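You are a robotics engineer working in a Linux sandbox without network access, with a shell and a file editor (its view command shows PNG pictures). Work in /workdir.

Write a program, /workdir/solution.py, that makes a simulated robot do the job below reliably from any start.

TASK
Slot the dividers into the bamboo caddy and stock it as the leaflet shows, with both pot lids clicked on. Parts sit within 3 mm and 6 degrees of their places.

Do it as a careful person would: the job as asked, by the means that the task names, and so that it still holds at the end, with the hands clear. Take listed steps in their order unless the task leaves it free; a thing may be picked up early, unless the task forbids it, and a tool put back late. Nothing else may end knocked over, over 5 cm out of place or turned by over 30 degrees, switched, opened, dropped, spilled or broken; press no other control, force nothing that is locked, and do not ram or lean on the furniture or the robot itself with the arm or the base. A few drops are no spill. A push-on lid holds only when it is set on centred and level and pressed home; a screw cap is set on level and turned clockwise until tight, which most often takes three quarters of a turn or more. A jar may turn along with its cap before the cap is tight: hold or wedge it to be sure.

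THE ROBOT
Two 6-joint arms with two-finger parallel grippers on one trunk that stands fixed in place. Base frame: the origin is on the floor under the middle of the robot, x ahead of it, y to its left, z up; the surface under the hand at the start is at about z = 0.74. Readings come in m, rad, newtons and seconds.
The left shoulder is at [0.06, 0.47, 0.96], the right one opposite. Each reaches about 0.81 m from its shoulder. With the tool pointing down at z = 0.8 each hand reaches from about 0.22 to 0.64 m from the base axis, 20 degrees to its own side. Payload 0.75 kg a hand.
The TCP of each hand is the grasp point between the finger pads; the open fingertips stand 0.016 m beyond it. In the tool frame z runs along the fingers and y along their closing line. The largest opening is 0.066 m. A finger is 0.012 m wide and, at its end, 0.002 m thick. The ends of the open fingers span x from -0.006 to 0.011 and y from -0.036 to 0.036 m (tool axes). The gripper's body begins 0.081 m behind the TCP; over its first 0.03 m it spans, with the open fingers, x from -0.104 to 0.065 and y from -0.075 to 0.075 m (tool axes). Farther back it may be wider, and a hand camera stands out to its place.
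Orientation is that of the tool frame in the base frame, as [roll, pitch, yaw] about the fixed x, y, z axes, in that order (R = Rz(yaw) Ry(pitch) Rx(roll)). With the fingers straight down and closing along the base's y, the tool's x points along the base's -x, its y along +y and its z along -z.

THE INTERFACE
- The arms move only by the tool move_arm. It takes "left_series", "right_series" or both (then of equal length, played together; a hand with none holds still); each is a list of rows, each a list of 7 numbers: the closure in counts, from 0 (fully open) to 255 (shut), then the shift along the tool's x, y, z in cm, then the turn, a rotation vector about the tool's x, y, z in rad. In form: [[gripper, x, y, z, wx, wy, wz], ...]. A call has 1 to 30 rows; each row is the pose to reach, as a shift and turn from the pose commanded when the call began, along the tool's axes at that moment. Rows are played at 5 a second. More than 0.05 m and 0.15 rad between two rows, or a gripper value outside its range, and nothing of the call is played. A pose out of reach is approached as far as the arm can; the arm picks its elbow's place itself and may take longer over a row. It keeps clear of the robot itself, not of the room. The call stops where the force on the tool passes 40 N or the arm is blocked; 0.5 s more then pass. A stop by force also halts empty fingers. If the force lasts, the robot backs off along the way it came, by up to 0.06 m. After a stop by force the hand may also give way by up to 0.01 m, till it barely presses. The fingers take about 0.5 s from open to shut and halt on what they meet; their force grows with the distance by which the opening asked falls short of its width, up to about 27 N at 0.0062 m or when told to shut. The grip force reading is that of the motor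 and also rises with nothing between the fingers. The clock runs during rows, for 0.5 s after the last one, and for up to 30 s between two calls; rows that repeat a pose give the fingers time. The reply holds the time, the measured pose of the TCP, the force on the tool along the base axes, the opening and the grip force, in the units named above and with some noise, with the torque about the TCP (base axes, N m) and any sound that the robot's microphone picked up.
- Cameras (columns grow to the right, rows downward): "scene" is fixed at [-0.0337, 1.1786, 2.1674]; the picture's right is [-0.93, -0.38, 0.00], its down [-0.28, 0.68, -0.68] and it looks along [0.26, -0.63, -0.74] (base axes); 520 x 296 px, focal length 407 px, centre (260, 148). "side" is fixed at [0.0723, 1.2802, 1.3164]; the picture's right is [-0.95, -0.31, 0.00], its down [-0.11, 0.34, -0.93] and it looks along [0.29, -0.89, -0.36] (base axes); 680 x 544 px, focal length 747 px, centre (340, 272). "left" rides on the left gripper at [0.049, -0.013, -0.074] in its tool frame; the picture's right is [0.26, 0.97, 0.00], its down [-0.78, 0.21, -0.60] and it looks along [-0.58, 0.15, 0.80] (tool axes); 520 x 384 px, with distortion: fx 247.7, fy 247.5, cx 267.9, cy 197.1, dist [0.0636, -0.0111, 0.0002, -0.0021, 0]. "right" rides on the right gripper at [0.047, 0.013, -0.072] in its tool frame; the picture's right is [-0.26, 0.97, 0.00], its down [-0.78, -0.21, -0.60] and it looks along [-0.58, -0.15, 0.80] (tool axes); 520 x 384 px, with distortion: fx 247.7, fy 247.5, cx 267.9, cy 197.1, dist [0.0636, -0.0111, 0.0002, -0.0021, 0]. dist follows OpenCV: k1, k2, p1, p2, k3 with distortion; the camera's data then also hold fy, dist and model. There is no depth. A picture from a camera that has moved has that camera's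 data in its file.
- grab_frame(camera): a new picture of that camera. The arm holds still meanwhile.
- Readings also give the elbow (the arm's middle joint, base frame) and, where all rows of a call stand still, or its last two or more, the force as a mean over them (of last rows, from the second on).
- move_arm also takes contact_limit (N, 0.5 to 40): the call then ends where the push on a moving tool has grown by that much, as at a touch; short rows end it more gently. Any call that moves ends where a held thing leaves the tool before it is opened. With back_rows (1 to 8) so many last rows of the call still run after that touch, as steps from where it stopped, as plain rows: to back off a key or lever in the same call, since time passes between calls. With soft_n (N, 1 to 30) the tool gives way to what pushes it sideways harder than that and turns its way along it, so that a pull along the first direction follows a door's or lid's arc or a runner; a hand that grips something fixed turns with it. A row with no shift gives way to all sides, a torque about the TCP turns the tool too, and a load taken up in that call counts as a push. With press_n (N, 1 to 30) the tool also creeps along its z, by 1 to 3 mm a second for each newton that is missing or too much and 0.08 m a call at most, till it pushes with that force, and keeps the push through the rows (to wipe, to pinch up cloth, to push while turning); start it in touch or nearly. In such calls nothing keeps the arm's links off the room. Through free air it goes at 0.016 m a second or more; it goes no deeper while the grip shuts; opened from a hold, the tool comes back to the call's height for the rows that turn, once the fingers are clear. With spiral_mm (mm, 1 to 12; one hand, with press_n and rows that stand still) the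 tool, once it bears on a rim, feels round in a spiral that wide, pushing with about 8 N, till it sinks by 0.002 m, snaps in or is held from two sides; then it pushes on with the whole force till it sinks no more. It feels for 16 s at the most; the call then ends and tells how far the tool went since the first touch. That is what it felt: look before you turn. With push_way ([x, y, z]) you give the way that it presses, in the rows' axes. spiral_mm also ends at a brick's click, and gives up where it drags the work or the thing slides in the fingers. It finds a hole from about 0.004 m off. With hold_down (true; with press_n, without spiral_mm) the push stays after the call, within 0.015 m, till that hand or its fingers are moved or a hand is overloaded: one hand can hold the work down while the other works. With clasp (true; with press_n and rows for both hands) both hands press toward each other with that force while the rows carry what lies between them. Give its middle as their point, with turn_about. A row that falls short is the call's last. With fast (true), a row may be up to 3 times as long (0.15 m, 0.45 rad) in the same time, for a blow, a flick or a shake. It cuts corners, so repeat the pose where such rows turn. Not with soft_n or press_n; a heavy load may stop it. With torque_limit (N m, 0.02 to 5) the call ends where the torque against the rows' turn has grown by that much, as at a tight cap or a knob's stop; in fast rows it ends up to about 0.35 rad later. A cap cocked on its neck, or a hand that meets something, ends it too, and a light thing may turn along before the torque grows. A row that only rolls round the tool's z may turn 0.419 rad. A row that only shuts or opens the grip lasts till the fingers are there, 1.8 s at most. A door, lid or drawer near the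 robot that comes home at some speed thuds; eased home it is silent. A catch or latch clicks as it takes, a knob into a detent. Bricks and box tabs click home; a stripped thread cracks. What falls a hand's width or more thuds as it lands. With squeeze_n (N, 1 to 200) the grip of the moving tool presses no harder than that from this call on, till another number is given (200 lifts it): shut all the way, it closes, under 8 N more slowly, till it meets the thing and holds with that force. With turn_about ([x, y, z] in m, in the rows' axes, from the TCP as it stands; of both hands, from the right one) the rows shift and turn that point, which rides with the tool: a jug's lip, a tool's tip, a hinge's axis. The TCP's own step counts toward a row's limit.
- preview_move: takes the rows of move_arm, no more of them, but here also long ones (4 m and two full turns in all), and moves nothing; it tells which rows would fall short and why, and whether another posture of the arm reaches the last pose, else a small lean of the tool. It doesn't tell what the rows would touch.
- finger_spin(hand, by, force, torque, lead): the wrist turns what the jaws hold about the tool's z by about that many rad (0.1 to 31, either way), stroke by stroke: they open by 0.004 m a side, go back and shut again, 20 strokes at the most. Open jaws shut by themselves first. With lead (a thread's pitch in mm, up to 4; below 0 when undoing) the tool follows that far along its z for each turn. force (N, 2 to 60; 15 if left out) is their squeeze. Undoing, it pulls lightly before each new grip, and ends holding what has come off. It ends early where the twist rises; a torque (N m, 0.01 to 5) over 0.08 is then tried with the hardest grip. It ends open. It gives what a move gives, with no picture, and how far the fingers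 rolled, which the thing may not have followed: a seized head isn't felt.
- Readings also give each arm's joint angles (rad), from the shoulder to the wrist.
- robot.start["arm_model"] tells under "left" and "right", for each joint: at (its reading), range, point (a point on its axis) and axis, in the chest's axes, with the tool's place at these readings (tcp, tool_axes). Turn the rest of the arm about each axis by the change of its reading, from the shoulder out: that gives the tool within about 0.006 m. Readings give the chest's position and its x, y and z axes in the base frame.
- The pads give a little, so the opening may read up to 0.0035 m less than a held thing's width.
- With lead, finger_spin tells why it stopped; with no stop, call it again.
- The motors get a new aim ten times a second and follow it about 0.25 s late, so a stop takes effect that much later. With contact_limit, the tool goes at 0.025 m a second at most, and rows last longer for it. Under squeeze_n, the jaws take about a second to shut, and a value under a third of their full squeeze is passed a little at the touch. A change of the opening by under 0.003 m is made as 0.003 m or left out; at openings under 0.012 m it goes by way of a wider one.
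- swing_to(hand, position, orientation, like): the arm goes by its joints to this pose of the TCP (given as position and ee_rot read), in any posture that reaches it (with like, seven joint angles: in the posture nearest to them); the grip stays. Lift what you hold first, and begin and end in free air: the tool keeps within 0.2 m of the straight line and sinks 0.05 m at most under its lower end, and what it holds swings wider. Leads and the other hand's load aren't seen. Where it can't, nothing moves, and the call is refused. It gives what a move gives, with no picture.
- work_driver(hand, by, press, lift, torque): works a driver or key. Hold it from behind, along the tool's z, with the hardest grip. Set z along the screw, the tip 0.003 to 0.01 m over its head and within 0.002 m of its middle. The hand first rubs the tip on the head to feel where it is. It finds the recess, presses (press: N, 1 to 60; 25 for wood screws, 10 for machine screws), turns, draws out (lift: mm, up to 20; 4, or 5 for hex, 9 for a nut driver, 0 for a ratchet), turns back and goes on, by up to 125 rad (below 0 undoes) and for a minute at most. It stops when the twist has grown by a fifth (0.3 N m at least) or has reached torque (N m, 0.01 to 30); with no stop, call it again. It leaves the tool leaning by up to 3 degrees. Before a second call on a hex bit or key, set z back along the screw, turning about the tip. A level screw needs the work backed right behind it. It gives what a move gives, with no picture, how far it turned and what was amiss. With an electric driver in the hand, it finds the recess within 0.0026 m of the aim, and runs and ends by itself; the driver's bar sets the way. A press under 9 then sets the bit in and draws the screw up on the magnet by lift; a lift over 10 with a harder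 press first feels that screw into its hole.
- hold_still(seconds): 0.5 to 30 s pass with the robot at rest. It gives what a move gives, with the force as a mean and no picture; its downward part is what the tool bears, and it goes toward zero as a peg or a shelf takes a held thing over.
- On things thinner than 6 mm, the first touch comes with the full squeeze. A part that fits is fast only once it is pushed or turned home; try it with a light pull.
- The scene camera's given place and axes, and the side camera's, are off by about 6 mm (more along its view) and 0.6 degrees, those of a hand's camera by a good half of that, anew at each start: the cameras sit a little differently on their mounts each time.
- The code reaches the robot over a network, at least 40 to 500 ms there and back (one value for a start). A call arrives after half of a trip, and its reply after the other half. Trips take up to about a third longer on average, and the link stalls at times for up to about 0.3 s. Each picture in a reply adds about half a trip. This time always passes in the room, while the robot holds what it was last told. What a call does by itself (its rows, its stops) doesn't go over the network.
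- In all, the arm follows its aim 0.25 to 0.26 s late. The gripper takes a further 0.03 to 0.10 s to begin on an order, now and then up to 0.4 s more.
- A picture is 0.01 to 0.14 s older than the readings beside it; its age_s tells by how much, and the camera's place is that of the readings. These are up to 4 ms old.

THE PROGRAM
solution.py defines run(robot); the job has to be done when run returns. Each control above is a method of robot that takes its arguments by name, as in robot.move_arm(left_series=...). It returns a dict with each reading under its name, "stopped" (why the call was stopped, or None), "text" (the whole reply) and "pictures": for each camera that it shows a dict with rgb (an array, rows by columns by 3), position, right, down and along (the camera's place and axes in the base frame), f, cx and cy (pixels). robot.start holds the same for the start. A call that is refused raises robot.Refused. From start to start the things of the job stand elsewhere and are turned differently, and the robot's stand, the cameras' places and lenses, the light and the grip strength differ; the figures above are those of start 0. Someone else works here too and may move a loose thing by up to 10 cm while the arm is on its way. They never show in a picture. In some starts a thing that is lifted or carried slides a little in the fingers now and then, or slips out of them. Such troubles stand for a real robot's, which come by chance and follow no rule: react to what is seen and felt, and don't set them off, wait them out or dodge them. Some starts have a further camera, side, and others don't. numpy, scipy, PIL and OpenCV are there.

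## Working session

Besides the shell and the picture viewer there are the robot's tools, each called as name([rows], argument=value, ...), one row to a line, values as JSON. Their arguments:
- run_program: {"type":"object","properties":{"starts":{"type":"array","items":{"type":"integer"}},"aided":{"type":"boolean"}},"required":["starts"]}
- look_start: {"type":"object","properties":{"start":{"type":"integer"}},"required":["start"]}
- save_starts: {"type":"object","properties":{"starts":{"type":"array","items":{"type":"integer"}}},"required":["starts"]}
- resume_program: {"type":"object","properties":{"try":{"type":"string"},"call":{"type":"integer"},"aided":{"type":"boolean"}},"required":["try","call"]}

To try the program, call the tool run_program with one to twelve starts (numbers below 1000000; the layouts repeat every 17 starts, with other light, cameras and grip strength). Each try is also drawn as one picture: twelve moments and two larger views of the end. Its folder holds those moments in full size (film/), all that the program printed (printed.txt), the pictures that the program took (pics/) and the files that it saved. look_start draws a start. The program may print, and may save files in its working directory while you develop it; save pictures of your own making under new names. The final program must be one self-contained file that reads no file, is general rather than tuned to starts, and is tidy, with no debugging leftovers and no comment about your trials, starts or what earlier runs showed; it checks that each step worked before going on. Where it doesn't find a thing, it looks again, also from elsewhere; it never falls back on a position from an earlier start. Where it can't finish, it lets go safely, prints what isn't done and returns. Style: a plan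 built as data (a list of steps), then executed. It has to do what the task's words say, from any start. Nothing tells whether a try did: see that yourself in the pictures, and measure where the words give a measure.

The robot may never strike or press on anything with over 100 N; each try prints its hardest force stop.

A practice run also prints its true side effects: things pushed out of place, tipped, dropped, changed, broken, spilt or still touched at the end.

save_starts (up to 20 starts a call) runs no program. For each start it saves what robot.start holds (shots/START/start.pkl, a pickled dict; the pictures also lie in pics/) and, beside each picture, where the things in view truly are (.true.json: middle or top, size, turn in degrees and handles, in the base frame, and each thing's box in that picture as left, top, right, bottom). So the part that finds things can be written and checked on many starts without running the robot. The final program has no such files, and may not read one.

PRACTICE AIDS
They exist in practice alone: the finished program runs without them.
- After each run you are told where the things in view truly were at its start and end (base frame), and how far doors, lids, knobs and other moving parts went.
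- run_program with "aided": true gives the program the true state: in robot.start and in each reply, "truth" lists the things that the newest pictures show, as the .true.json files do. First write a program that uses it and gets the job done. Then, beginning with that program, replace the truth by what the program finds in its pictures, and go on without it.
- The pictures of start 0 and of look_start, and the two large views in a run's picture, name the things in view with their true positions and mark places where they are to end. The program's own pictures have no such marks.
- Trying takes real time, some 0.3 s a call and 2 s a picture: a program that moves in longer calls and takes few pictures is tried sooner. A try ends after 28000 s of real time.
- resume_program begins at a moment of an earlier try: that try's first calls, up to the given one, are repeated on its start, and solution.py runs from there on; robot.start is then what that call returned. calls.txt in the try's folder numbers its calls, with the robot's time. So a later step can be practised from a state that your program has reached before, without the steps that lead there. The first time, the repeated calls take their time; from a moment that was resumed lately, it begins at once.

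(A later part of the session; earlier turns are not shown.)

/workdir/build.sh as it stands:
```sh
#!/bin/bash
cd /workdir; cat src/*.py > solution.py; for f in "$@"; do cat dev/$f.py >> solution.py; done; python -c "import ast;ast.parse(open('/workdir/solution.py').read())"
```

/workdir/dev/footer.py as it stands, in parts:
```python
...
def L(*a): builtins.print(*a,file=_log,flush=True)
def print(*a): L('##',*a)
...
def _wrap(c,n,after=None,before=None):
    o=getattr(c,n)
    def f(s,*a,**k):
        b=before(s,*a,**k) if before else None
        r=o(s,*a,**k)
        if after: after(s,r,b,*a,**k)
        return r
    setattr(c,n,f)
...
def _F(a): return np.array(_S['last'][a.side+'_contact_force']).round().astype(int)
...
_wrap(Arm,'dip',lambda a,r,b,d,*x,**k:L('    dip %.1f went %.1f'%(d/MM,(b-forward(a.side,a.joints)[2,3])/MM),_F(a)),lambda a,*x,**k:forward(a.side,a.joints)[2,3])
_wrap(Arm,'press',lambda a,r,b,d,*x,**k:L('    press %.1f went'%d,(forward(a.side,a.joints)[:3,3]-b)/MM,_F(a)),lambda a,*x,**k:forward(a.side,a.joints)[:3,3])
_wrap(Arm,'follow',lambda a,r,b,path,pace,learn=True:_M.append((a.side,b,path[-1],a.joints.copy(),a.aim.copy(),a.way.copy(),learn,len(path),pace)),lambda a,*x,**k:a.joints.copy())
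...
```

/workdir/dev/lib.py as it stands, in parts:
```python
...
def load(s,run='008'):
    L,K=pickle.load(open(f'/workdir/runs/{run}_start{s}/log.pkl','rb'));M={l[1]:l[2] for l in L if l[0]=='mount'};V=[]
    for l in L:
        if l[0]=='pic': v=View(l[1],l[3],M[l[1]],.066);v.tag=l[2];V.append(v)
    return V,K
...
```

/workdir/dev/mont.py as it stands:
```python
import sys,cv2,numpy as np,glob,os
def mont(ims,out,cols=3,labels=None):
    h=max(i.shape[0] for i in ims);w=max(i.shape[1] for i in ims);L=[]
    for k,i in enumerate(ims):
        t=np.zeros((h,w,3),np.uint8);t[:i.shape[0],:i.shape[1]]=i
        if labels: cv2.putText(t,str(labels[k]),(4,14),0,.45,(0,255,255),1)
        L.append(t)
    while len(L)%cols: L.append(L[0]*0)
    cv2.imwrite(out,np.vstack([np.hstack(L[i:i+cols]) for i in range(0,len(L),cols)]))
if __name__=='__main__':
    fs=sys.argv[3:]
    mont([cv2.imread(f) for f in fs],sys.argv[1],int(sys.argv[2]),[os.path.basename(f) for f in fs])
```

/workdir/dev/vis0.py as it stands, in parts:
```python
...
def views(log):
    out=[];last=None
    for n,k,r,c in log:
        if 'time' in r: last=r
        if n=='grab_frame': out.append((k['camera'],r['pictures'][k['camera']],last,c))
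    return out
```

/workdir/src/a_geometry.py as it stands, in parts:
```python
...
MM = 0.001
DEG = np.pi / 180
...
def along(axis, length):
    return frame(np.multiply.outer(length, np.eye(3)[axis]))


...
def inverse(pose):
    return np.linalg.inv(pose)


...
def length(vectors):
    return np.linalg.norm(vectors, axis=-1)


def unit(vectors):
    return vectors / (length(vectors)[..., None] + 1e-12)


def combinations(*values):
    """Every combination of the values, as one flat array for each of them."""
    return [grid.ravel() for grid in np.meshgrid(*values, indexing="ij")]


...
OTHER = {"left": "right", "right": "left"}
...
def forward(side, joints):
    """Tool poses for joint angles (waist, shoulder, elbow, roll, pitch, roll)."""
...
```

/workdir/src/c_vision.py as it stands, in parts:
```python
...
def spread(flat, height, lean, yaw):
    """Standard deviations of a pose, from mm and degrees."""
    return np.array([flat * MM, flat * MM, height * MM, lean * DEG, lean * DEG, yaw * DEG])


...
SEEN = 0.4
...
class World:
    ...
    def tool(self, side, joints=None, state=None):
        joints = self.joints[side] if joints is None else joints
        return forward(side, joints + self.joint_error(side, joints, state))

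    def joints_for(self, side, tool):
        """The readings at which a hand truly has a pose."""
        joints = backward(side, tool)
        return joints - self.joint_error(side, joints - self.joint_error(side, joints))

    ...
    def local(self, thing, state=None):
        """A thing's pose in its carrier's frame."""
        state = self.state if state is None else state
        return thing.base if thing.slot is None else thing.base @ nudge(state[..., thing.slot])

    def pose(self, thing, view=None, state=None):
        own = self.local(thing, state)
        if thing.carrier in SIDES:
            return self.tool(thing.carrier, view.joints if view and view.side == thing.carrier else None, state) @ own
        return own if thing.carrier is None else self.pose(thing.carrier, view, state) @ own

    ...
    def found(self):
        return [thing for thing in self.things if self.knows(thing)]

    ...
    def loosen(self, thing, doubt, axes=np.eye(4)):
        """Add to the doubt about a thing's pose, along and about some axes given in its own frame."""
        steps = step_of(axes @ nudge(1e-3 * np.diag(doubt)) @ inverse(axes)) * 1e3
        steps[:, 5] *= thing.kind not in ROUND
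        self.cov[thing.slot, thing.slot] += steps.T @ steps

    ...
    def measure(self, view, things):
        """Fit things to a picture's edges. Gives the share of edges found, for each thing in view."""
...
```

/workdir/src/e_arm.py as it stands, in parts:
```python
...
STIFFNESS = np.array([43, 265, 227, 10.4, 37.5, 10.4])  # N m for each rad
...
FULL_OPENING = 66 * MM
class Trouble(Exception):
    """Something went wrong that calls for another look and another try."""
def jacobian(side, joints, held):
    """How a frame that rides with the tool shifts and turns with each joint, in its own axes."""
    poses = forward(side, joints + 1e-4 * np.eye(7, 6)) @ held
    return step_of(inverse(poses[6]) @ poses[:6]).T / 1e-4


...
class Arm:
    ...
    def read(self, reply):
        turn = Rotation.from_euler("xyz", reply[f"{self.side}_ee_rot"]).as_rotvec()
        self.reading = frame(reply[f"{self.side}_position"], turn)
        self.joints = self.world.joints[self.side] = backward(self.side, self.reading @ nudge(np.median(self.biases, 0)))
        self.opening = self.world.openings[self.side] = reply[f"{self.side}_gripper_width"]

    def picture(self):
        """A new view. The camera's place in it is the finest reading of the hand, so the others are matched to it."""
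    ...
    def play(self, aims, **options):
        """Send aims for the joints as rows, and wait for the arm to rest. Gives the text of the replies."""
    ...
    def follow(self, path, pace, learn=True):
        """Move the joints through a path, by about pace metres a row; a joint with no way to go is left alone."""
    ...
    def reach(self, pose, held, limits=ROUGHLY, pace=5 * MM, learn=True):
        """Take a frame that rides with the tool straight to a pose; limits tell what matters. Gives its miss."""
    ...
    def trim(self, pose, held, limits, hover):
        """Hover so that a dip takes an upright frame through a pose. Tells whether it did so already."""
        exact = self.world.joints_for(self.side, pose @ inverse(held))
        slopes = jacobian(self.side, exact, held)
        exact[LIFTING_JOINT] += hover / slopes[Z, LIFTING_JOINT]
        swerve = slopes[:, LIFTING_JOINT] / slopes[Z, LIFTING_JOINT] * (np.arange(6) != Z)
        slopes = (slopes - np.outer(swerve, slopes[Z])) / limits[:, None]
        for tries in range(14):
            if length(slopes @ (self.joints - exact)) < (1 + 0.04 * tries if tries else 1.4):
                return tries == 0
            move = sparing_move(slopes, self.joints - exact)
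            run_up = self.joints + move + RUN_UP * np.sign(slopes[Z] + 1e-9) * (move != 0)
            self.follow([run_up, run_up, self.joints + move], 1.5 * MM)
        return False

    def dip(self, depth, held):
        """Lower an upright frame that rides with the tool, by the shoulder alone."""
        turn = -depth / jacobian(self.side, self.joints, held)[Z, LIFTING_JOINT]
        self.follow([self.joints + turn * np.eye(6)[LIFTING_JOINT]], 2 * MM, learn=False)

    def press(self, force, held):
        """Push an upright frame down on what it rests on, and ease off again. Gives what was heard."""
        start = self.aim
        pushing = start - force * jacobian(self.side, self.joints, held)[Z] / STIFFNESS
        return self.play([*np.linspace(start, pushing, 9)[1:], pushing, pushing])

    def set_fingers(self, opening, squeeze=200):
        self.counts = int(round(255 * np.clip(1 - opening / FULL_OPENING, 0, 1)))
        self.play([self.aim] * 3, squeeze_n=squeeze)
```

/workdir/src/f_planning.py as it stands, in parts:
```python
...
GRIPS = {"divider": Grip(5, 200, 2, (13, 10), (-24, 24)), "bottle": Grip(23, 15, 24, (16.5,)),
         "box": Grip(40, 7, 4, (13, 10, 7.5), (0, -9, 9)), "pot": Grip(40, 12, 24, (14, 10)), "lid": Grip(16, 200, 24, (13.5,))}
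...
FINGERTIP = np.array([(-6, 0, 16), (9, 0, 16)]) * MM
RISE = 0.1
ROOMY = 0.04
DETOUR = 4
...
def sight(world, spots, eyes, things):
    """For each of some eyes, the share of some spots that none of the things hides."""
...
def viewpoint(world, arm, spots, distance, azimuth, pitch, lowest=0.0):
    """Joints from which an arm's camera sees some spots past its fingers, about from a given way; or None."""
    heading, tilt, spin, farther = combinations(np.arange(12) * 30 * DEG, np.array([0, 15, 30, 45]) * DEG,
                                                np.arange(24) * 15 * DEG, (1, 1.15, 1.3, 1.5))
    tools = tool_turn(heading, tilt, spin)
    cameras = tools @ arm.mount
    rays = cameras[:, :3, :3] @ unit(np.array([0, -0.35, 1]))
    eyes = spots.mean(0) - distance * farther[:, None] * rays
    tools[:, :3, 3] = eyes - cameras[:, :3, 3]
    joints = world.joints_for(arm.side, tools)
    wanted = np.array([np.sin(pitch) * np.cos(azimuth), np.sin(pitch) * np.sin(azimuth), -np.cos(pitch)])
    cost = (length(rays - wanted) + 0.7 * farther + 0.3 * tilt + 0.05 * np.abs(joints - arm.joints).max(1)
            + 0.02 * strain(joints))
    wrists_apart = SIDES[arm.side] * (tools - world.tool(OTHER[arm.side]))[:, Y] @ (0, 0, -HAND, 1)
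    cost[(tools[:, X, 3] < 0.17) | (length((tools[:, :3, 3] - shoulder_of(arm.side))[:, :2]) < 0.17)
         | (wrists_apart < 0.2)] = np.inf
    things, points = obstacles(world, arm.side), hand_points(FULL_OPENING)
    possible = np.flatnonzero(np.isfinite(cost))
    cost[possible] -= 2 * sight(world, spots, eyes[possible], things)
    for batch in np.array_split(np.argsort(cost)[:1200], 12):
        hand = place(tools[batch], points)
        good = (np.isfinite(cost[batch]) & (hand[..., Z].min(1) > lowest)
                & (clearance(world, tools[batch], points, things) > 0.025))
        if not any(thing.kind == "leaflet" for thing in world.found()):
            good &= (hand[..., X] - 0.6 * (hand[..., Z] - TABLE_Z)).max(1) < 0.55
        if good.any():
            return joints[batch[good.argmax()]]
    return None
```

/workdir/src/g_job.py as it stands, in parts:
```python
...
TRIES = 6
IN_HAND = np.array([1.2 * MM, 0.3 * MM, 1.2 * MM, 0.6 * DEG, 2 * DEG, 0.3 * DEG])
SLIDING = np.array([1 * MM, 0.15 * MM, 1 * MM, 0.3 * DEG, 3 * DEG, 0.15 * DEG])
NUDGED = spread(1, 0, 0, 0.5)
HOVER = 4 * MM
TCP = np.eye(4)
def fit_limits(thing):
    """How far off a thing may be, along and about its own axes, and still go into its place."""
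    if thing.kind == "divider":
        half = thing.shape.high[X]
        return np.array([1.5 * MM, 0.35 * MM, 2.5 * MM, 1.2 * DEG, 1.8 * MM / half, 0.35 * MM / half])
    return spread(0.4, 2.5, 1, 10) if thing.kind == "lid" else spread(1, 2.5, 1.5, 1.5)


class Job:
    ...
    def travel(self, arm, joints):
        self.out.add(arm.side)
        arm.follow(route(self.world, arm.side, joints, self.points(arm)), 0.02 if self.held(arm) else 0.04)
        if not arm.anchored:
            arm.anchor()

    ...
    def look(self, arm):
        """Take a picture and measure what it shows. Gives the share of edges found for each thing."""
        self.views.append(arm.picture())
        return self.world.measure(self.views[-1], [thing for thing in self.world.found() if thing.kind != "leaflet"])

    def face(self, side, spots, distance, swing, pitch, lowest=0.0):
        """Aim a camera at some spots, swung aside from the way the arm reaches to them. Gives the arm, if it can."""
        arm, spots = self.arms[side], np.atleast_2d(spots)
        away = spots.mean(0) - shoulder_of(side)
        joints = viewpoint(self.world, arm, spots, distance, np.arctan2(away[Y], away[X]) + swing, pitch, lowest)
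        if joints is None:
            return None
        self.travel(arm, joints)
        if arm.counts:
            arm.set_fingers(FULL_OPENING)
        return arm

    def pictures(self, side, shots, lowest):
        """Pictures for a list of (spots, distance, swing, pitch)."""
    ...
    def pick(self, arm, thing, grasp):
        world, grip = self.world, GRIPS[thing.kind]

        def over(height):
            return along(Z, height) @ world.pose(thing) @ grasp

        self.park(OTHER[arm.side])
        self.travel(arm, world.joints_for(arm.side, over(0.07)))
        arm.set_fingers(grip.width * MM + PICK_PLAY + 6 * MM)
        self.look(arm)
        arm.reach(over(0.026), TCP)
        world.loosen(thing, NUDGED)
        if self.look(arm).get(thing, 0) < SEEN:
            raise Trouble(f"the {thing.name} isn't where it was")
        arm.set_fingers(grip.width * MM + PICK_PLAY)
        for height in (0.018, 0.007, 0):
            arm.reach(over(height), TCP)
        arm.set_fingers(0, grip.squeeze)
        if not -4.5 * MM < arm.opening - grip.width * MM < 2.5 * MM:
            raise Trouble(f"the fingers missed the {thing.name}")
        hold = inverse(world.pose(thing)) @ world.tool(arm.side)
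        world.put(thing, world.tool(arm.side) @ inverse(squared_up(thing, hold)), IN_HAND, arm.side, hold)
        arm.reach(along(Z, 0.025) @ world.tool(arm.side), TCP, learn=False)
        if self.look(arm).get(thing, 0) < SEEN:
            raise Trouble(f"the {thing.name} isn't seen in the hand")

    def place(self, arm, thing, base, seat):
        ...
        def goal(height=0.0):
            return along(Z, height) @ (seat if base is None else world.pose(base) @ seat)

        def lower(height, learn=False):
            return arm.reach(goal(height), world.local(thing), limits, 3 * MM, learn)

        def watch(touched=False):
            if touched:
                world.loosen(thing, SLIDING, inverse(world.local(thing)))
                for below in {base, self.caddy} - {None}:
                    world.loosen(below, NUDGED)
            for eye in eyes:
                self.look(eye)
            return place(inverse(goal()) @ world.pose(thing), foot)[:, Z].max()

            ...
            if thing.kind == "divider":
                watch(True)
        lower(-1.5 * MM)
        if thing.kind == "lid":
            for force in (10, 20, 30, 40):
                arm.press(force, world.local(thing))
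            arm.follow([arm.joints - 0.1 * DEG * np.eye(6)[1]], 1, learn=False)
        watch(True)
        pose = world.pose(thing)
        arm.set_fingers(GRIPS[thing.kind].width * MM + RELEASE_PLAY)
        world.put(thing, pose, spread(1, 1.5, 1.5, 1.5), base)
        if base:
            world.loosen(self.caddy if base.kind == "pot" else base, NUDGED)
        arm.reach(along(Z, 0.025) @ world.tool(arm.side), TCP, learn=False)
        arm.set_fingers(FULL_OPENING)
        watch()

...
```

```bash
cd /workdir && python - <<'E'
p='src/e_arm.py';s=open(p).read()
a=s.index("    def press(self");b=s.index("    def set_fingers")
s=s[:a]+'''    def press(self, held, force):
        """Push an upright frame down, up to a force, and ease off again. Tells whether something clicked."""
        start, harder = self.aim, -3 * jacobian(self.side, self.joints, held)[Z] / STIFFNESS
        for _ in range(14):
            clicked = "click" in self.play([self.aim + harder])
            if clicked or self.lift > force:
                break
        self.play([start])
        return clicked

'''+s[b:]
s=s.replace('''        self.opening = self.world.openings[self.side] = reply[f"{self.side}_gripper_width"]
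''','''        self.opening = self.world.openings[self.side] = reply[f"{self.side}_gripper_width"]
        self.lift = reply[f"{self.side}_contact_force"][Z]
''')
s=s.replace('''"""Hover so that a dip takes an upright frame through a pose. Tells whether it did so already."""''','''"""Hover over a pose, so that a dip takes an upright frame that rides with the tool through it."""''')
s=s.replace('''            if length(slopes @ (self.joints - exact)) < (1 + 0.04 * tries if tries else 1.4):
                return tries == 0
''','''            if length(slopes @ (self.joints - exact)) < 1.1 + 0.05 * tries:
                return
''').replace('''            self.follow([run_up, run_up, self.joints + move], 1.5 * MM)
        return False
''','''            self.follow([run_up, run_up, self.joints + move], 1.5 * MM)
''')
open(p,'w').write(s)

p='src/f_planning.py';s=open(p).read()
s=s.replace('''    cost[possible] -= 2 * sight(world, spots, eyes[possible], things)
''','''    ahead = (spots - eyes[:, None]) @ cameras[:, :3, :3]
    framed = (np.abs(ahead[..., :2] / ahead[..., Z:] - FREE_VIEW) < (0.85, 0.33)).all(-1)
    cost[possible] -= 2 * sight(world, spots, eyes[possible], things) + 2 * framed[possible].mean(1)
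''').replace("unit(np.array([0, -0.35, 1]))","unit(np.append(FREE_VIEW, 1))").replace("RISE = 0.1\n","FREE_VIEW = np.array([0, -0.35])  # the way from a camera to the middle of what the fingers leave free\nRISE = 0.1\n")
open(p,'w').write(s)

p='src/g_job.py';s=open(p).read()
s=s.replace("IN_HAND = np.array([1.2 * MM, 0.3 * MM, 1.2 * MM, 0.6 * DEG, 2 * DEG, 0.3 * DEG])","IN_HAND = np.array([1.2 * MM, 0.2 * MM, 1.2 * MM, 0.3 * DEG, 2 * DEG, 0.15 * DEG])")
s=s.replace("SLIDING = np.array([1 * MM, 0.15 * MM, 1 * MM, 0.3 * DEG, 3 * DEG, 0.15 * DEG])","SLIDING = np.array([1 * MM, 0.05 * MM, 1 * MM, 0.1 * DEG, 3 * DEG, 0.05 * DEG])")
s=s.replace("[1.5 * MM, 0.35 * MM, 2.5 * MM, 1.2 * DEG, 1.8 * MM / half, 0.35 * MM / half]","[1.5 * MM, 0.6 * MM, 3.5 * MM, 1.2 * DEG, 2 * MM / half, 0.6 * MM / half]")
s=s.replace('spread(0.4, 2.5, 1, 10) if thing.kind == "lid" else spread(1, 2.5, 1.5, 1.5)','spread(0.5, 3.5, 1.2, 10) if thing.kind == "lid" else spread(1.2, 3.5, 1.5, 1.5)')
s=s.replace('''        return self.world.measure(self.views[-1], [thing for thing in self.world.found() if thing.kind != "leaflet"])''','''        edge_on = [thing for thing in self.world.things if thing.kind == "divider" and thing.carrier == arm.side]
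        return self.world.measure(self.views[-1], [thing for thing in self.world.found()
                                                   if thing.kind != "leaflet" and thing not in edge_on])''')
s=s.replace('''        arm.reach(along(Z, 0.025) @ world.tool(arm.side), TCP, learn=False)
        if self.look(arm).get(thing, 0) < SEEN:
            raise Trouble(f"the {thing.name} isn't seen in the hand")
''','''        arm.reach(along(Z, 0.025) @ world.tool(arm.side), TCP, learn=False)
''')
a=s.index("        def watch(touched=False):");b=s.index("        pose = world.pose(thing)\n        arm.set_fingers(GRIPS")
s=s[:a]+'''        def watch(*eyes):
            world.loosen(thing, SLIDING, inverse(world.local(thing)))
            for below in {base, self.caddy} - {None}:
                world.loosen(below, NUDGED)
            for eye in eyes:
                self.look(eye)
            return place(inverse(goal()) @ world.pose(thing), foot)[:, Z].max()

        self.travel(arm, world.joints_for(arm.side, goal(entry + 0.022) @ inverse(world.local(thing))))
        corners = thing.shape.middle + 0.45 * (thing.shape.high - thing.shape.low) * np.column_stack(combinations(*[(-1, 1)] * 3))
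        watcher = self.face(OTHER[arm.side], place(goal(entry + HOVER), corners), 0.19, 0, 45 * DEG) or arm
        watch(arm, watcher)
        for _ in range(5):
            lower(entry + HOVER + 2 * MM, True)
            arm.trim(goal(entry - MM), world.local(thing), limits, HOVER + MM)
            if thing.kind in ("divider", "lid"):
                self.look(watcher)
                arm.trim(goal(entry - MM), world.local(thing), 1.2 * limits, HOVER + MM)
            arm.dip(place(inverse(goal(entry)) @ world.pose(thing), foot)[:, Z].max() + 4 * MM, world.local(thing))
            if thing.kind != "lid":
                lower(entry - 9 * MM)
            if watch(watcher) < entry - (1 if thing.kind == "lid" else 4) * MM:
                break
            lower(entry + 0.012)
            watch(arm, watcher)
        else:
            raise Trouble(f"the {thing.name} doesn't go in")
        for height in (18 * MM, 10 * MM) if thing.kind == "divider" else (12 * MM,) if thing.kind != "lid" else ():
            lower(height)
            if thing.kind == "divider":
                watch(watcher)
        if thing.kind == "lid":
            arm.press(world.local(thing), 30)
        else:
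            lower(-1.5 * MM)
        watch(watcher)
'''+s[b:]
s=s.replace('''        arm.set_fingers(FULL_OPENING)
        watch()
''','''        arm.set_fingers(FULL_OPENING)
        self.look(arm)
        self.look(watcher)
''')
open(p,'w').write(s)
p='dev/footer.py';s=open(p).read()
s=s.replace("_wrap(Arm,'press',lambda a,r,b,d,*x,**k:L('    press %.1f went'%d,(forward(a.side,a.joints)[:3,3]-b)/MM,_F(a)),lambda a,*x,**k:forward(a.side,a.joints)[:3,3])",
"_wrap(Arm,'press',lambda a,r,b,*x,**k:L('    press',r,*['\\n        %s %s'%((forward(a.side,m[1])[:3,3]-b[0])/MM,m[3]) for m in _M[b[1]:]]),lambda a,*x,**k:(forward(a.side,a.joints)[:3,3],len(_M)))")
open(p,'w').write(s)
E
./build.sh footer
```

```text
(no output)
```

run_program(starts=[9], aided=true)

```text
start 9: the program ran to its end; ended at 796 s after 356 calls; force stops 0; side effects: none; picture: runs/016_start9/film.png
truly, at the start (base frame, m): bamboo caddy middle [0.415, 0.154, 0.762], turned -95.0 degrees; long divider middle [0.229, 0.132, 0.764], turned -87.0 degrees; short divider middle [0.268, 0.362, 0.764], turned -92.0 degrees; short divider middle [0.308, 0.361, 0.764], turned -92.0 degrees; short divider middle [0.348, 0.359, 0.764], turned -92.0 degrees; mini shampoo middle [0.388, -0.123, 0.785], turned -76.0 degrees; mini conditioner middle [0.28, -0.208, 0.785], turned -95.0 degrees; mini shower gel middle [0.325, -0.298, 0.785], turned 55.0 degrees; mini lotion middle [0.545, 0.204, 0.785], turned -46.0 degrees; swab pot middle [0.493, 0.485, 0.769], turned 117.0 degrees; cotton pad pot middle [0.279, 0.564, 0.769], turned 71.0 degrees; shower cap box middle [0.28, -0.015, 0.77], turned 128.0 degrees; bath cube box middle [0.489, -0.183, 0.77], turned -149.0 degrees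; pot lid middle [0.322, 0.491, 0.754], turned -44.0 degrees; pot lid middle [0.518, 0.34, 0.754], turned -175.0 degrees; slotted rest middle [0.229, 0.132, 0.748], turned -87.0 degrees
truly, at the end (base frame, m): bamboo caddy middle [0.415, 0.152, 0.762], turned -94.0 degrees; long divider middle [0.416, 0.152, 0.766], turned -94.0 degrees; short divider middle [0.413, 0.101, 0.766], turned 176.0 degrees; short divider middle [0.416, 0.151, 0.766], turned 176.0 degrees; short divider middle [0.42, 0.202, 0.766], turned 176.0 degrees; mini shampoo middle [0.448, 0.225, 0.793], turned -20.0 degrees; mini conditioner middle [0.443, 0.173, 0.793], turned -24.0 degrees; mini shower gel middle [0.44, 0.124, 0.793], turned 96.0 degrees; mini lotion middle [0.434, 0.074, 0.793], turned -95.0 degrees; swab pot middle [0.493, 0.485, 0.769], turned 117.0 degrees; cotton pad pot middle [0.279, 0.564, 0.769], turned 71.0 degrees; shower cap box middle [0.226, -0.037, 0.77], turned 126.0 degrees; bath cube box middle [0.489, -0.183, 0.77], turned -149.0 degrees; pot lid middle [0.322, 0.491, 0.754], turned -44.0 degrees; pot lid middle [0.518, 0.34, 0.754], turned -175.0 degrees; slotted rest middle [0.228, 0.132, 0.748], turned -87.0 degrees
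ion.py", line 1515, in f
    r=o(s,*a,**k)
  File "solution.py", line 1402, in pick
    raise Trouble(f"the {thing.name} isn't where it was")
<run_path>.Trouble: the shower cap box isn't where it was

calls 356 clock 794.8 cpu 51 wall 572
```

```bash
cd /workdir && grep -v "reach z=\(7\|6\|5\)[0-9]\.. " runs/016*/log.txt | cut -c1-170 | sed -n '1,42p;78,200p'
```

```text
PICK long divider left tilt 0 v [24.0 -0.0 39.0] call 58 t 130.3
  look 1 l longd=54 | err [-2.8 -0.8 0.1] tilt 0 z [6.0 42.0]
  look 2 l longd=66 | err [-2.7 -0.7 0.1] tilt 0 z [6.0 42.0]
    reach z=45.1 [1.1 0.3 -0.5 -0.1 -0.2 -0.3] F [ 3 -2  6]
    fingers -> 3.9 33.3
PLACE long divider caddy [0.0 0.0 8.0] call 69
  look 3 l  | rel [2.6 1.3 55.9 -0.1 -0.3 0.1] hand [-0.0 0.0 0.0 0.0] | err [-2.1 1.3 0.2] tilt 0 z [63.0 100.0]
  look 4 r longd=80 shortrest=36 | rel [0.8 1.2 56.4 -0.1 -0.1 0.2] hand [-1.7 0.0 0.5 0.2] | err [-2.2 -0.6 0.7] tilt 0 z [63.0 100.0]
    trim 1
  look 5 r longd=82 shortrest=40 | rel [-0.6 -1.6 39.0 -0.1 -0.0 -0.1] hand [-1.3 0.1 0.6 0.0] | err [-2.5 -0.2 0.3] tilt 0 z [47.0 83.0]
    trim 0
    dip 7.1 went 5.6 [ 2 -2  4]
    reach z=35.3 [-0.2 0.4 -1.2 0.1 0.1 -0.0] F [ 2 -2  5]
  look 6 r longd=66 | rel [-0.2 0.3 26.0 0.1 -0.1 -0.0] hand [-1.2 0.1 0.8 -0.3] | err [-2.5 -0.6 1.3] tilt 0 z [33.0 70.0]
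    reach z=26.3 [0.0 0.5 -0.7 0.4 -0.2 0.0] F [0 1 6]
  look 7 r longd=67 | rel [0.5 0.3 17.4 0.3 -0.5 -0.0] hand [-0.9 0.1 0.9 -0.6] | err [-2.5 -0.2 0.7] tilt 0 z [24.0 61.0]
    reach z=18.3 [-0.2 -0.4 -0.0 0.2 -0.5 -0.0] F [ 2 -2  4]
  look 8 r longd=73 | rel [-0.4 -0.5 10.2 0.3 -0.5 -0.0] hand [-1.0 0.1 1.1 -0.6] | err [-2.9 -0.0 1.4] tilt 0 z [17.0 53.0]
    reach z=6.8 [-0.4 -0.4 2.2 -0.0 -0.3 0.0] F [ 8 -6 14]
  look 9 r longd=39 | rel [-0.4 -0.2 0.7 -0.1 -0.3 -0.0] hand [-1.0 0.1 1.1 -0.6] | err [-3.0 0.0 1.0] tilt 0 z [8.0 44.0]
  look 10 l longd=91 shortrest=40 | rel [0.1 -0.0 -0.1 0.3 -0.1 0.0] | err [-3.2 0.8 0.1] tilt 0 z [8.0 44.0]
  look 11 r longd=82 shortrest=35 | rel [0.2 -0.1 -0.1 0.3 -0.1 0.0] | err [-3.2 0.8 0.1] tilt 0 z [8.0 44.0]
PICK short divider 1 left tilt 0 v [-24.0 0.0 39.0] call 92 t 210.9
  look 12 l shortrest=31 shortd1=92 | err [-3.6 0.3 0.0] tilt 0 z [6.0 42.0]
  look 13 l shortrest=33 shortd1=91 | err [-3.6 0.4 -0.0] tilt 0 z [6.0 42.0]
    reach z=45.0 [0.2 -0.0 0.3 -0.4 -0.1 0.0] F [-1  0  6]
    fingers -> 3.9 33.2
PLACE short divider 1 caddy [-51.0 0.0 8.0] call 105
  look 14 l  | rel [-1.2 0.7 55.9 0.3 0.6 0.1] hand [0.0 -0.0 0.0 -0.0] | err [-4.0 1.1 0.1] tilt 1 z [64.0 100.0]
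  look 15 r longd=41 shortd1=48 shortd2=29 | rel [-0.7 0.9 56.4 0.3 -0.2 0.2] hand [0.6 0.0 0.4 -0.8] | err [-3.2 0.7 0.6] tilt 1 z [64.0 100.0]
    trim 2
  look 16 r longd=41 shortd1=54 shortd2=35 | rel [2.7 -0.8 41.6 -0.2 -0.5 0.1] hand [0.4 0.1 0.7 -0.6] | err [-2.9 -0.2 0.9] tilt 0 z [49.0 85.0]
    trim 0
    dip 10.1 went 6.9 [-8  7  8]
    reach z=35.2 [-1.1 0.4 -0.8 0.3 0.9 0.1] F [-5  4  6]
  look 17 r longd=43 shortd1=72 shortd2=35 | rel [-0.7 0.9 26.4 0.4 0.6 0.1] hand [0.6 0.1 0.9 -0.8] | err [-3.0 0.1 0.6] tilt 1 z [33.0 71.0]
    reach z=26.2 [0.1 0.5 -1.1 0.4 0.7 0.1] F [-2  2  5]
  look 18 r shortd1=75 shortd2=29 | rel [-0.2 0.7 17.1 0.4 0.8 0.1] hand [0.3 0.1 1.1 -0.8] | err [-3.5 0.7 1.3] tilt 1 z [23.0 61.0]
    reach z=18.2 [0.0 0.0 0.2 -0.0 1.0 0.2] F [0 0 6]
  look 19 r shortd1=72 shortd2=35 | rel [0.0 0.2 10.5 0.0 0.7 0.2] hand [0.3 0.2 1.4 -1.1] | err [-3.4 0.1 1.7] tilt 1 z [16.0 55.0]
    reach z=6.8 [0.2 -0.8 2.4 -0.3 0.8 0.0] F [ 1  1 10]
  look 20 r shortd1=68 shortd2=35 | rel [-0.2 0.1 1.3 -0.2 0.0 0.0] hand [0.3 0.2 1.8 -1.9] | err [-4.3 0.2 1.6] tilt 0 z [8.0 45.0]
    dip 9.3 went 6.2 [-6  6  7]
    reach z=35.1 [0.1 -1.0 1.6 -0.1 0.8 -0.1] F [ 0 -1 10]
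  look 39 r longd=26 shortd3=65 | rel [2.1 -0.7 31.1 -0.0 -3.7 -0.1] hand [2.1 0.0 1.5 -4.0] | err [-2.0 -0.4 0.2] tilt 4 z [36.0 78.0]
  look 40 l  | rel [-2.0 1.2 41.3 0.4 0.5 -0.3] hand [2.0 0.0 1.5 -4.0] | err [-1.7 -0.4 0.4] tilt 1 z [49.0 85.0]
  look 41 r longd=29 shortd3=76 | rel [-2.0 1.2 41.5 0.5 -0.1 -0.3] hand [2.1 0.1 1.7 -4.6] | err [-1.8 -0.3 0.6] tilt 1 z [49.0 85.0]
    trim 4
  look 42 r longd=20 shortd3=68 | rel [-0.5 -0.5 38.3 -0.3 -0.3 0.0] hand [2.0 0.1 1.8 -4.7] | err [-2.3 0.2 0.4] tilt 0 z [46.0 82.0]
    trim 0
    dip 6.6 went 3.7 [-8  8  4]
    reach z=35.1 [-1.0 0.3 0.3 -0.0 -0.0 -0.4] F [-8  6  5]
  look 43 r shortd3=80 | rel [-0.7 0.1 27.5 0.0 -0.1 -0.2] hand [2.0 0.1 2.0 -4.9] | err [-1.7 0.0 0.6] tilt 1 z [34.0 71.0]
    reach z=26.1 [0.9 -0.7 0.8 -0.1 -0.3 0.1] F [-2  2  6]
  look 44 r shortd3=81 | rel [0.6 -0.6 18.8 -0.1 -0.4 0.0] hand [2.0 0.1 1.9 -4.9] | err [-2.2 0.1 0.9] tilt 0 z [26.0 63.0]
    reach z=18.1 [1.6 -1.1 1.4 -0.2 -0.5 0.2] F [0 0 5]
  look 45 r shortd3=92 | rel [0.2 -0.7 11.4 -0.1 -0.2 -0.1] hand [1.4 0.1 2.0 -4.7] | err [-2.9 -0.4 0.5] tilt 0 z [19.0 55.0]
    reach z=6.6 [0.1 -1.0 2.0 -0.0 -0.1 -0.1] F [-3  4  6]
  look 46 r shortd3=61 | rel [-0.2 -0.8 0.9 0.0 -0.3 -0.1] hand [1.1 0.2 2.4 -4.9] | err [-3.2 -0.6 1.0] tilt 0 z [8.0 44.0]
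  look 47 l shortd3=73 | rel [-0.3 -0.4 0.9 -0.6 -0.9 0.0] | err [-3.6 -0.2 1.1] tilt 0 z [8.0 44.0]
  look 48 r  | rel [-0.3 -0.4 0.9 -0.6 -0.9 0.0] | err [-3.6 -0.1 1.1] tilt 0 z [8.0 44.0]
PICK shampoo left tilt 37 v [-5.3 5.3 91.7] call 215 t 475.3
  look 49 l shampoo=79 | err [-0.8 0.9 -0.0] tilt 0 z [0.0 90.0]
    reach z=117.6 [1.1 -0.5 0.6 -0.2 0.3 0.2] F [ 1 -4  5]
  look 50 l shampoo=68 | err [-0.8 0.9 -0.1] tilt 0 z [0.0 90.0]
    reach z=109.6 [-2.1 -1.3 -1.1 0.1 -0.5 0.2] F [-1  0  5]
    reach z=98.6 [1.2 -0.7 1.5 -0.1 0.2 -0.1] F [-8 16  3]
    reach z=91.6 [0.3 -0.6 -0.1 -0.3 0.4 -0.0] F [-4  9  4]
    fingers -> 22.2 12.7
    reach z=116.2 [2.1 -0.4 0.6 0.2 0.4 -0.1] F [-1  1 -9]
PLACE shampoo caddy [-76.5 25.5 8.0] call 228
  look 51 l shampoo=60 lotion=27 | rel [-1.7 -0.8 59.5 0.7 1.1 0.0] hand [-0.2 0.1 0.3 0.9] | err [-2.1 0.3 -0.1] tilt 0 z [68.0 158.0]
  look 52 r shampoo=72 | rel [-1.3 -0.7 60.3 0.4 0.7 0.1] hand [0.0 -0.0 0.9 0.5] | err [-2.3 0.3 0.7] tilt 0 z [68.0 158.0]
    trim 1
    dip 7.9 went 7.2 [1 0 5]
    reach z=35.4 [0.4 -0.6 0.2 0.2 -0.2 -0.0] F [-2  2  5]
  look 53 r shampoo=51 | rel [0.6 -0.2 27.5 0.0 -0.4 -0.0] hand [-0.1 0.1 1.2 0.3] | err [-2.3 0.3 0.9] tilt 1 z [34.0 125.0]
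    reach z=20.4 [-0.4 -1.1 0.5 0.3 -0.2 0.1] F [-2  2  5]
    reach z=6.9 [-0.2 -1.7 2.3 -0.3 -0.3 -0.6] F [-1  2  6]
  look 54 r shampoo=58 | rel [-0.4 -1.6 0.6 -0.3 -0.3 -0.6] hand [-0.2 0.3 1.0 0.3] | err [-1.9 0.1 1.0] tilt 0 z [8.0 98.0]
    reach z=123.9 [0.2 -0.9 -1.1 0.2 0.2 0.0] F [ -1   0 -10]
  look 55 l longd=25 shortd1=40 shampoo=67 | rel [-0.9 -1.7 -0.0 -0.4 -0.4 -0.6] | err [-3.3 0.6 0.3] tilt 0 z [8.0 98.0]
  look 56 r shampoo=58 | rel [-0.7 -1.6 -0.1 -0.4 -0.4 -0.6] | err [-3.2 0.6 0.2] tilt 0 z [8.0 98.0]
PICK conditioner left tilt 44 v [-4.6 8.0 91.3] call 247 t 545.6
  look 57 l conditioner=79 | err [-0.3 -0.9 -0.0] tilt 0 z [0.0 90.0]
    reach z=117.2 [4.6 1.1 3.1 -0.1 0.9 0.4] F [-2 11  4]
  look 58 l conditioner=76 | err [-0.6 -0.6 -0.0] tilt 0 z [0.0 90.0]
    reach z=109.2 [0.1 -0.4 -0.2 0.4 0.4 0.2] F [-3 14  4]
    reach z=98.2 [-3.6 -0.0 -1.3 0.3 -0.5 0.0] F [ 1 -2  6]
    reach z=91.2 [0.5 2.1 0.8 -0.3 0.3 0.2] F [-1 12  5]
    fingers -> 22.2 12.6
    reach z=114.8 [3.2 -0.2 0.9 -0.1 0.4 -0.1] F [ 0  1 -9]
PLACE conditioner caddy [-25.5 25.5 8.0] call 260
  look 59 l conditioner=47 | rel [1.3 -4.5 60.8 -0.6 0.4 0.4] hand [0.6 -2.2 1.0 0.2] | err [-0.6 1.6 0.0] tilt 2 z [68.0 159.0]
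  look 60 r conditioner=78 | rel [1.3 -4.3 61.3 -0.9 0.3 0.6] hand [0.5 -1.9 1.3 0.1] | err [-1.2 1.3 0.5] tilt 2 z [68.0 159.0]
    trim 3
    dip 8.3 went 7.8 [-3  6  3]
    reach z=35.2 [-1.3 -0.5 1.4 -0.1 0.1 0.3] F [-2  2  4]
  look 61 r conditioner=74 | rel [-0.9 -0.5 27.8 -0.4 -0.1 0.3] hand [0.6 -2.0 0.8 -0.1] | err [-2.3 0.8 0.0] tilt 1 z [35.0 126.0]
    reach z=20.2 [-1.2 -0.0 0.2 0.0 -0.2 0.2] F [-5  5  4]
    reach z=6.7 [-0.5 -1.0 1.3 0.0 -0.4 0.1] F [-6  6  6]
  look 62 r conditioner=75 | rel [-0.7 -0.5 -0.4 0.3 -0.3 0.1] hand [0.3 -1.5 0.6 -0.0] | err [-1.8 0.7 -0.2] tilt 0 z [8.0 98.0]
    reach z=121.3 [-1.1 -0.4 -0.4 -0.1 0.0 0.2] F [  0   1 -10]
  look 63 l conditioner=79 lotion=35 | rel [-1.8 -0.4 0.2 -0.4 -0.5 0.1] | err [-3.0 1.2 0.4] tilt 0 z [8.0 98.0]
  look 64 r conditioner=65 | rel [-1.7 -0.5 0.2 -0.4 -0.5 0.1] | err [-2.8 1.1 0.4] tilt 0 z [8.0 98.0]
PICK shower gel right tilt 44 v [-9.2 0.0 91.3] call 281 t 623.1
  look 65 r showergel=80 | err [0.4 0.0 -0.0] tilt 0 z [0.0 90.0]
    reach z=117.3 [-1.4 1.0 -1.7 -0.4 0.0 0.2] F [1 1 6]
  look 66 r showergel=84 | err [1.4 -0.3 -0.1] tilt 0 z [0.0 90.0]
    reach z=109.2 [-0.2 -0.2 0.0 0.2 0.3 0.3] F [0 3 6]
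    reach z=98.2 [-1.0 0.7 0.2 0.1 0.3 0.2] F [0 5 4]
    reach z=91.2 [-0.2 0.7 0.3 -0.1 0.1 0.1] F [4 2 5]
    fingers -> 22.2 11.9
    reach z=115.9 [1.5 1.0 1.0 0.2 0.3 0.4] F [  0  -2 -11]
PLACE shower gel caddy [25.5 25.5 8.0] call 294
  look 67 r showergel=67 | rel [-2.7 -1.4 45.8 -0.3 1.4 -0.1] hand [0.1 0.3 0.0 0.5] | err [-1.6 0.4 -0.1] tilt 1 z [54.0 144.0]
  look 68 l showergel=84 | rel [-3.1 -1.9 46.3 -0.4 1.0 -0.1] hand [0.3 0.2 0.2 0.2] | err [-1.5 0.4 0.4] tilt 1 z [54.0 144.0]
    trim 2
    dip 4.9 went 5.1 [ 0 -2  3]
    reach z=35.1 [0.4 -1.2 0.6 -0.3 -0.0 -0.2] F [1 2 4]
  look 69 l showergel=65 | rel [0.1 -1.5 27.3 -0.2 0.0 -0.2] hand [-0.1 0.2 -0.1 0.2] | err [-2.0 0.3 0.4] tilt 1 z [35.0 126.0]
    reach z=20.1 [-3.6 -3.0 -4.8 -0.6 1.0 -0.2] F [ -8 -16   3]
    reach z=6.6 [-0.5 -1.5 1.3 -0.3 0.3 -0.3] F [-11 -20   6]
  look 70 l showergel=72 | rel [-0.4 -1.5 -0.5 -0.3 0.3 -0.2] hand [0.1 0.2 -0.4 0.2] | err [-2.2 0.3 -0.4] tilt 0 z [8.0 98.0]
    reach z=123.5 [0.4 -0.3 -0.9 -0.1 -0.1 0.2] F [13 26 -5]
  look 71 r showergel=67 | rel [-0.6 -0.4 -0.3 0.1 1.7 -0.2] | err [-2.2 0.4 -0.2] tilt 0 z [8.0 98.0]
  look 72 l showergel=75 | rel [-0.8 -0.4 -0.1 0.2 1.4 -0.2] | err [-2.2 0.5 -0.0] tilt 0 z [8.0 98.0]
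PICK lotion left tilt 12 ^ [-1.3 1.3 90.4] call 314 t 694.4
  look 73 l lotion=100 | err [-2.8 1.9 0.1] tilt 0 z [0.0 90.0]
    reach z=116.5 [-0.2 -0.1 1.3 0.3 -0.2 -0.1] F [ 3 -2  6]
  look 74 l showergel=37 lotion=77 | err [-2.4 1.4 0.1] tilt 0 z [0.0 90.0]
    reach z=108.5 [-1.3 0.2 0.5 0.0 -0.4 -0.0] F [-5  3  4]
    reach z=97.5 [-0.2 -0.3 0.3 0.1 -0.1 0.0] F [ 2 -3  6]
    reach z=90.5 [0.3 -0.5 -0.3 0.2 -0.0 0.0] F [ 3 -3  6]
    fingers -> 21.6 15.5
    reach z=114.3 [-0.4 -1.3 1.0 0.3 -0.5 0.4] F [ -1   0 -10]
PLACE lotion caddy [76.5 25.5 8.0] call 328
  look 75 l lotion=46 | rel [-1.7 -0.2 56.6 0.2 0.4 0.4] hand [-0.3 -0.1 -0.1 0.1] | err [-1.5 0.8 -0.4] tilt 1 z [65.0 155.0]
  look 76 r lotion=90 | rel [-1.7 0.4 57.4 0.6 0.5 0.4] hand [-0.3 0.4 0.5 0.3] | err [-0.9 0.9 0.4] tilt 1 z [65.0 155.0]
    trim 2
    dip 7.5 went 9.8 [-13  11   0]
    reach z=35.0 [-1.1 -0.1 -0.9 0.1 0.7 -0.1] F [-6  6  3]
  look 77 r lotion=85 | rel [-0.9 -0.3 25.7 -0.0 0.6 -0.2] hand [0.0 0.1 0.1 0.2] | err [-1.3 0.1 -0.3] tilt 1 z [34.0 124.0]
    reach z=20.0 [-0.6 -0.5 0.0 -0.0 0.2 -0.3] F [ 4 -2  5]
    reach z=6.5 [-1.4 -1.0 1.5 -0.0 0.6 -0.2] F [-2  3  7]
  look 78 r lotion=90 | rel [-1.8 -0.7 -0.1 0.3 0.9 -0.2] hand [-0.3 0.5 -0.1 0.5] | err [-1.1 0.1 -0.1] tilt 1 z [8.0 99.0]
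    reach z=122.2 [-0.7 -0.8 -0.3 -0.0 -0.4 0.2] F [ 0  0 -8]
  look 79 l lotion=84 | rel [-0.9 -0.3 -0.5 1.0 -0.9 -0.3] | err [-1.9 0.8 -0.5] tilt 0 z [8.0 98.0]
  look 80 r lotion=95 | rel [-1.0 -0.3 -0.2 0.9 -0.7 -0.3] | err [-1.6 0.6 -0.2] tilt 0 z [8.0 98.0]
PICK shower cap box left tilt 0 v [0.0 0.0 63.0] call 348 t 772.9
  look 81 l showercapbox=100 | err [-1.7 -0.9 -0.1] tilt 0 z [0.0 60.0]
    reach z=88.9 [0.0 0.0 -0.5 -0.1 0.1 0.3] F [ 1 -4  6]
  look 82 l showercapbox=0 | err [52.3 21.1 -0.0] tilt 0 z [0.0 60.0]
Traceback (most recent call last):
  File "solution.py", line 1555, in run
    try: _run(_R(robot))
         ~~~~^^^^^^^^^^^
  File "solution.py", line 1488, in run
    job.carry_out(step)
    ~~~~~~~~~~~~~^^^^^^
  File "solution.py", line 1478, in carry_out
    self.pick(arm, thing, way.grasp)
    ~~~~~~~~~^^^^^^^^^^^^^^^^^^^^^^^
  File "solution.py", line 1515, in f
    r=o(s,*a,**k)
```

```bash
cd /workdir && grep -n "" runs/016*/log.txt | cut -c1-170 | sed -n '/PICK short divider 3/,/look 39/p'; cat > dev/m2.py <<'E'
from lib import *
M=sum([pickle.load(open(f,'rb')) for r in sys.argv[1:] for f in glob.glob(f'/workdir/runs/{r}*/moves.pkl')],[])
Fo=[m for m in M if len(m)==9 and m[6]]
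def lever(side,q):
    h=(forward(side,q+0.01*np.eye(7,6))@(-0.02,0,-0.09,1))[...,Z];return (h[6]-h[:6])/0.01
for j in range(6):
  for side in ('left','right'):
    S=[m for m in Fo if abs(m[2]-m[1])[j]>.5*DEG and m[0]==side]
    way=np.array([m[5][j] for m in S]);lv=np.array([lever(m[0],m[3])[j] for m in S]);y=np.array([(m[3]-m[4])[j] for m in S])/DEG
    A=np.c_[np.ones(len(S)),lv,-way,-way*abs(lv)] if j in(1,2,4) else np.c_[np.ones(len(S)),-way]
    w=np.ones(len(S))
    for _ in range(5): c=np.linalg.lstsq(A*w[:,None],y*w,rcond=None)[0];r=y-A@c;w=1/np.sqrt(1+(r/.25)**2)
    print(j,side,len(S),c,'res %.2f %.2f'%(r.std(),np.median(abs(r))*1.48),'miss %.2f'%np.sqrt(np.mean([((m[3]-m[2])[j]/DEG)**2 for m in S])),'lever',lv.min().round(2),lv.max().round(2))
    if j==2 and os.environ.get('V'):
        for m,a,b,c_ in zip(S,lv,y,way): print('   ',c_,'%.2f %.2f'%(a,b),m[3]/DEG,'%.1f'%((m[2]-m[1])[j]/DEG))
E
cd dev && python m2.py 015 016
```

```text
85:PICK short divider 3 left tilt 0 v [-24.0 0.0 39.0] call 166 t 370.3
86:  look 34 l shortd3=91 | err [-3.6 -1.2 -0.0] tilt 0 z [6.0 42.0]
87:    reach z=71.0 [-0.1 -1.8 -0.5 0.3 0.1 0.0] F [2 0 8]
88:  look 35 l shortd3=92 | err [-3.5 -1.2 -0.0] tilt 0 z [6.0 42.0]
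89:    reach z=63.0 [-0.2 -0.2 -0.2 -0.3 -0.1 0.0] F [ 0 -1  6]
90:    reach z=52.0 [0.3 -0.7 -0.6 -0.3 -0.2 0.1] F [ 3 -1  8]
91:    reach z=45.0 [0.9 0.4 0.7 0.2 0.1 -0.5] F [ 2 -3  7]
92:    fingers -> 3.9 33.1
93:    reach z=69.3 [-0.8 -0.4 -0.1 0.2 -0.0 -0.3] F [ -2   0 -12]
94:PLACE short divider 3 caddy [51.0 0.0 8.0] call 180
95:  look 36 l  | rel [-1.9 2.4 54.6 0.4 0.6 -0.2] hand [0.0 -0.0 0.0 -0.0] | err [-2.2 -0.3 0.7] tilt 1 z [61.0 99.0]
96:  look 37 r longd=37 shortd3=65 | rel [-1.8 2.4 54.2 0.4 0.4 -0.2] hand [0.1 0.0 -0.4 -0.2] | err [-1.8 -0.2 0.3] tilt 1 z [61.0 99.0]
97:    reach z=50.1 [-2.6 0.6 -2.6 0.2 0.9 -0.1] F [0 0 5]
98:    trim 1
99:  look 38 r longd=27 shortd3=57 | rel [1.9 -2.0 41.0 -0.5 0.3 -0.2] hand [-0.4 -0.0 -0.8 0.5] | err [-1.4 -0.4 2.1] tilt 3 z [44.0 86.0]
100:    trim 0
101:    dip 9.3 went 6.2 [-6  6  7]
102:    reach z=35.1 [0.1 -1.0 1.6 -0.1 0.8 -0.1] F [ 0 -1 10]
103:  look 39 r longd=26 shortd3=65 | rel [2.1 -0.7 31.1 -0.0 -3.7 -0.1] hand [2.1 0.0 1.5 -4.0] | err [-2.0 -0.4 0.2] tilt 4 z [36.0 78.0]
0 left 49 [0.01 0.16] res 0.10 0.08 miss 0.11 lever -0.0 0.0
0 right 47 [0.03 0.13] res 0.13 0.08 miss 0.14 lever -0.0 0.0
1 left 101 [-0.18  3.35  0.19  2.26] res 0.14 0.13 miss 0.18 lever 0.23 0.66
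1 right 51 [-0.42  3.52  0.21  1.76] res 0.16 0.17 miss 0.28 lever 0.23 0.65
2 left 63 [0.23 0.62 0.33 0.41] res 0.27 0.21 miss 0.30 lever 0.13 0.38
2 right 50 [ 0.22  1.08  0.61 -0.27] res 0.28 0.18 miss 0.33 lever 0.16 0.37
3 left 50 [-0.    0.22] res 0.23 0.25 miss 0.25 lever -0.03 0.06
3 right 49 [-0.11  0.14] res 0.26 0.26 miss 0.27 lever -0.07 0.05
4 left 109 [-0.12  4.94  0.16 -1.55] res 0.29 0.27 miss 0.30 lever -0.02 0.08
4 right 50 [-0.04  0.11  0.29 -1.52] res 0.23 0.22 miss 0.25 lever -0.06 0.09
5 left 72 [0.03 0.2 ] res 0.27 0.28 miss 0.27 lever -0.01 0.0
5 right 51 [0.19 0.03] res 0.27 0.21 miss 0.29 lever -0.01 0.01
```

```bash
cd /workdir/dev && K=3 BOX=110,410,0,200 python ov.py 016 15 9 38 39 46 48
```

```text
(no output)
```

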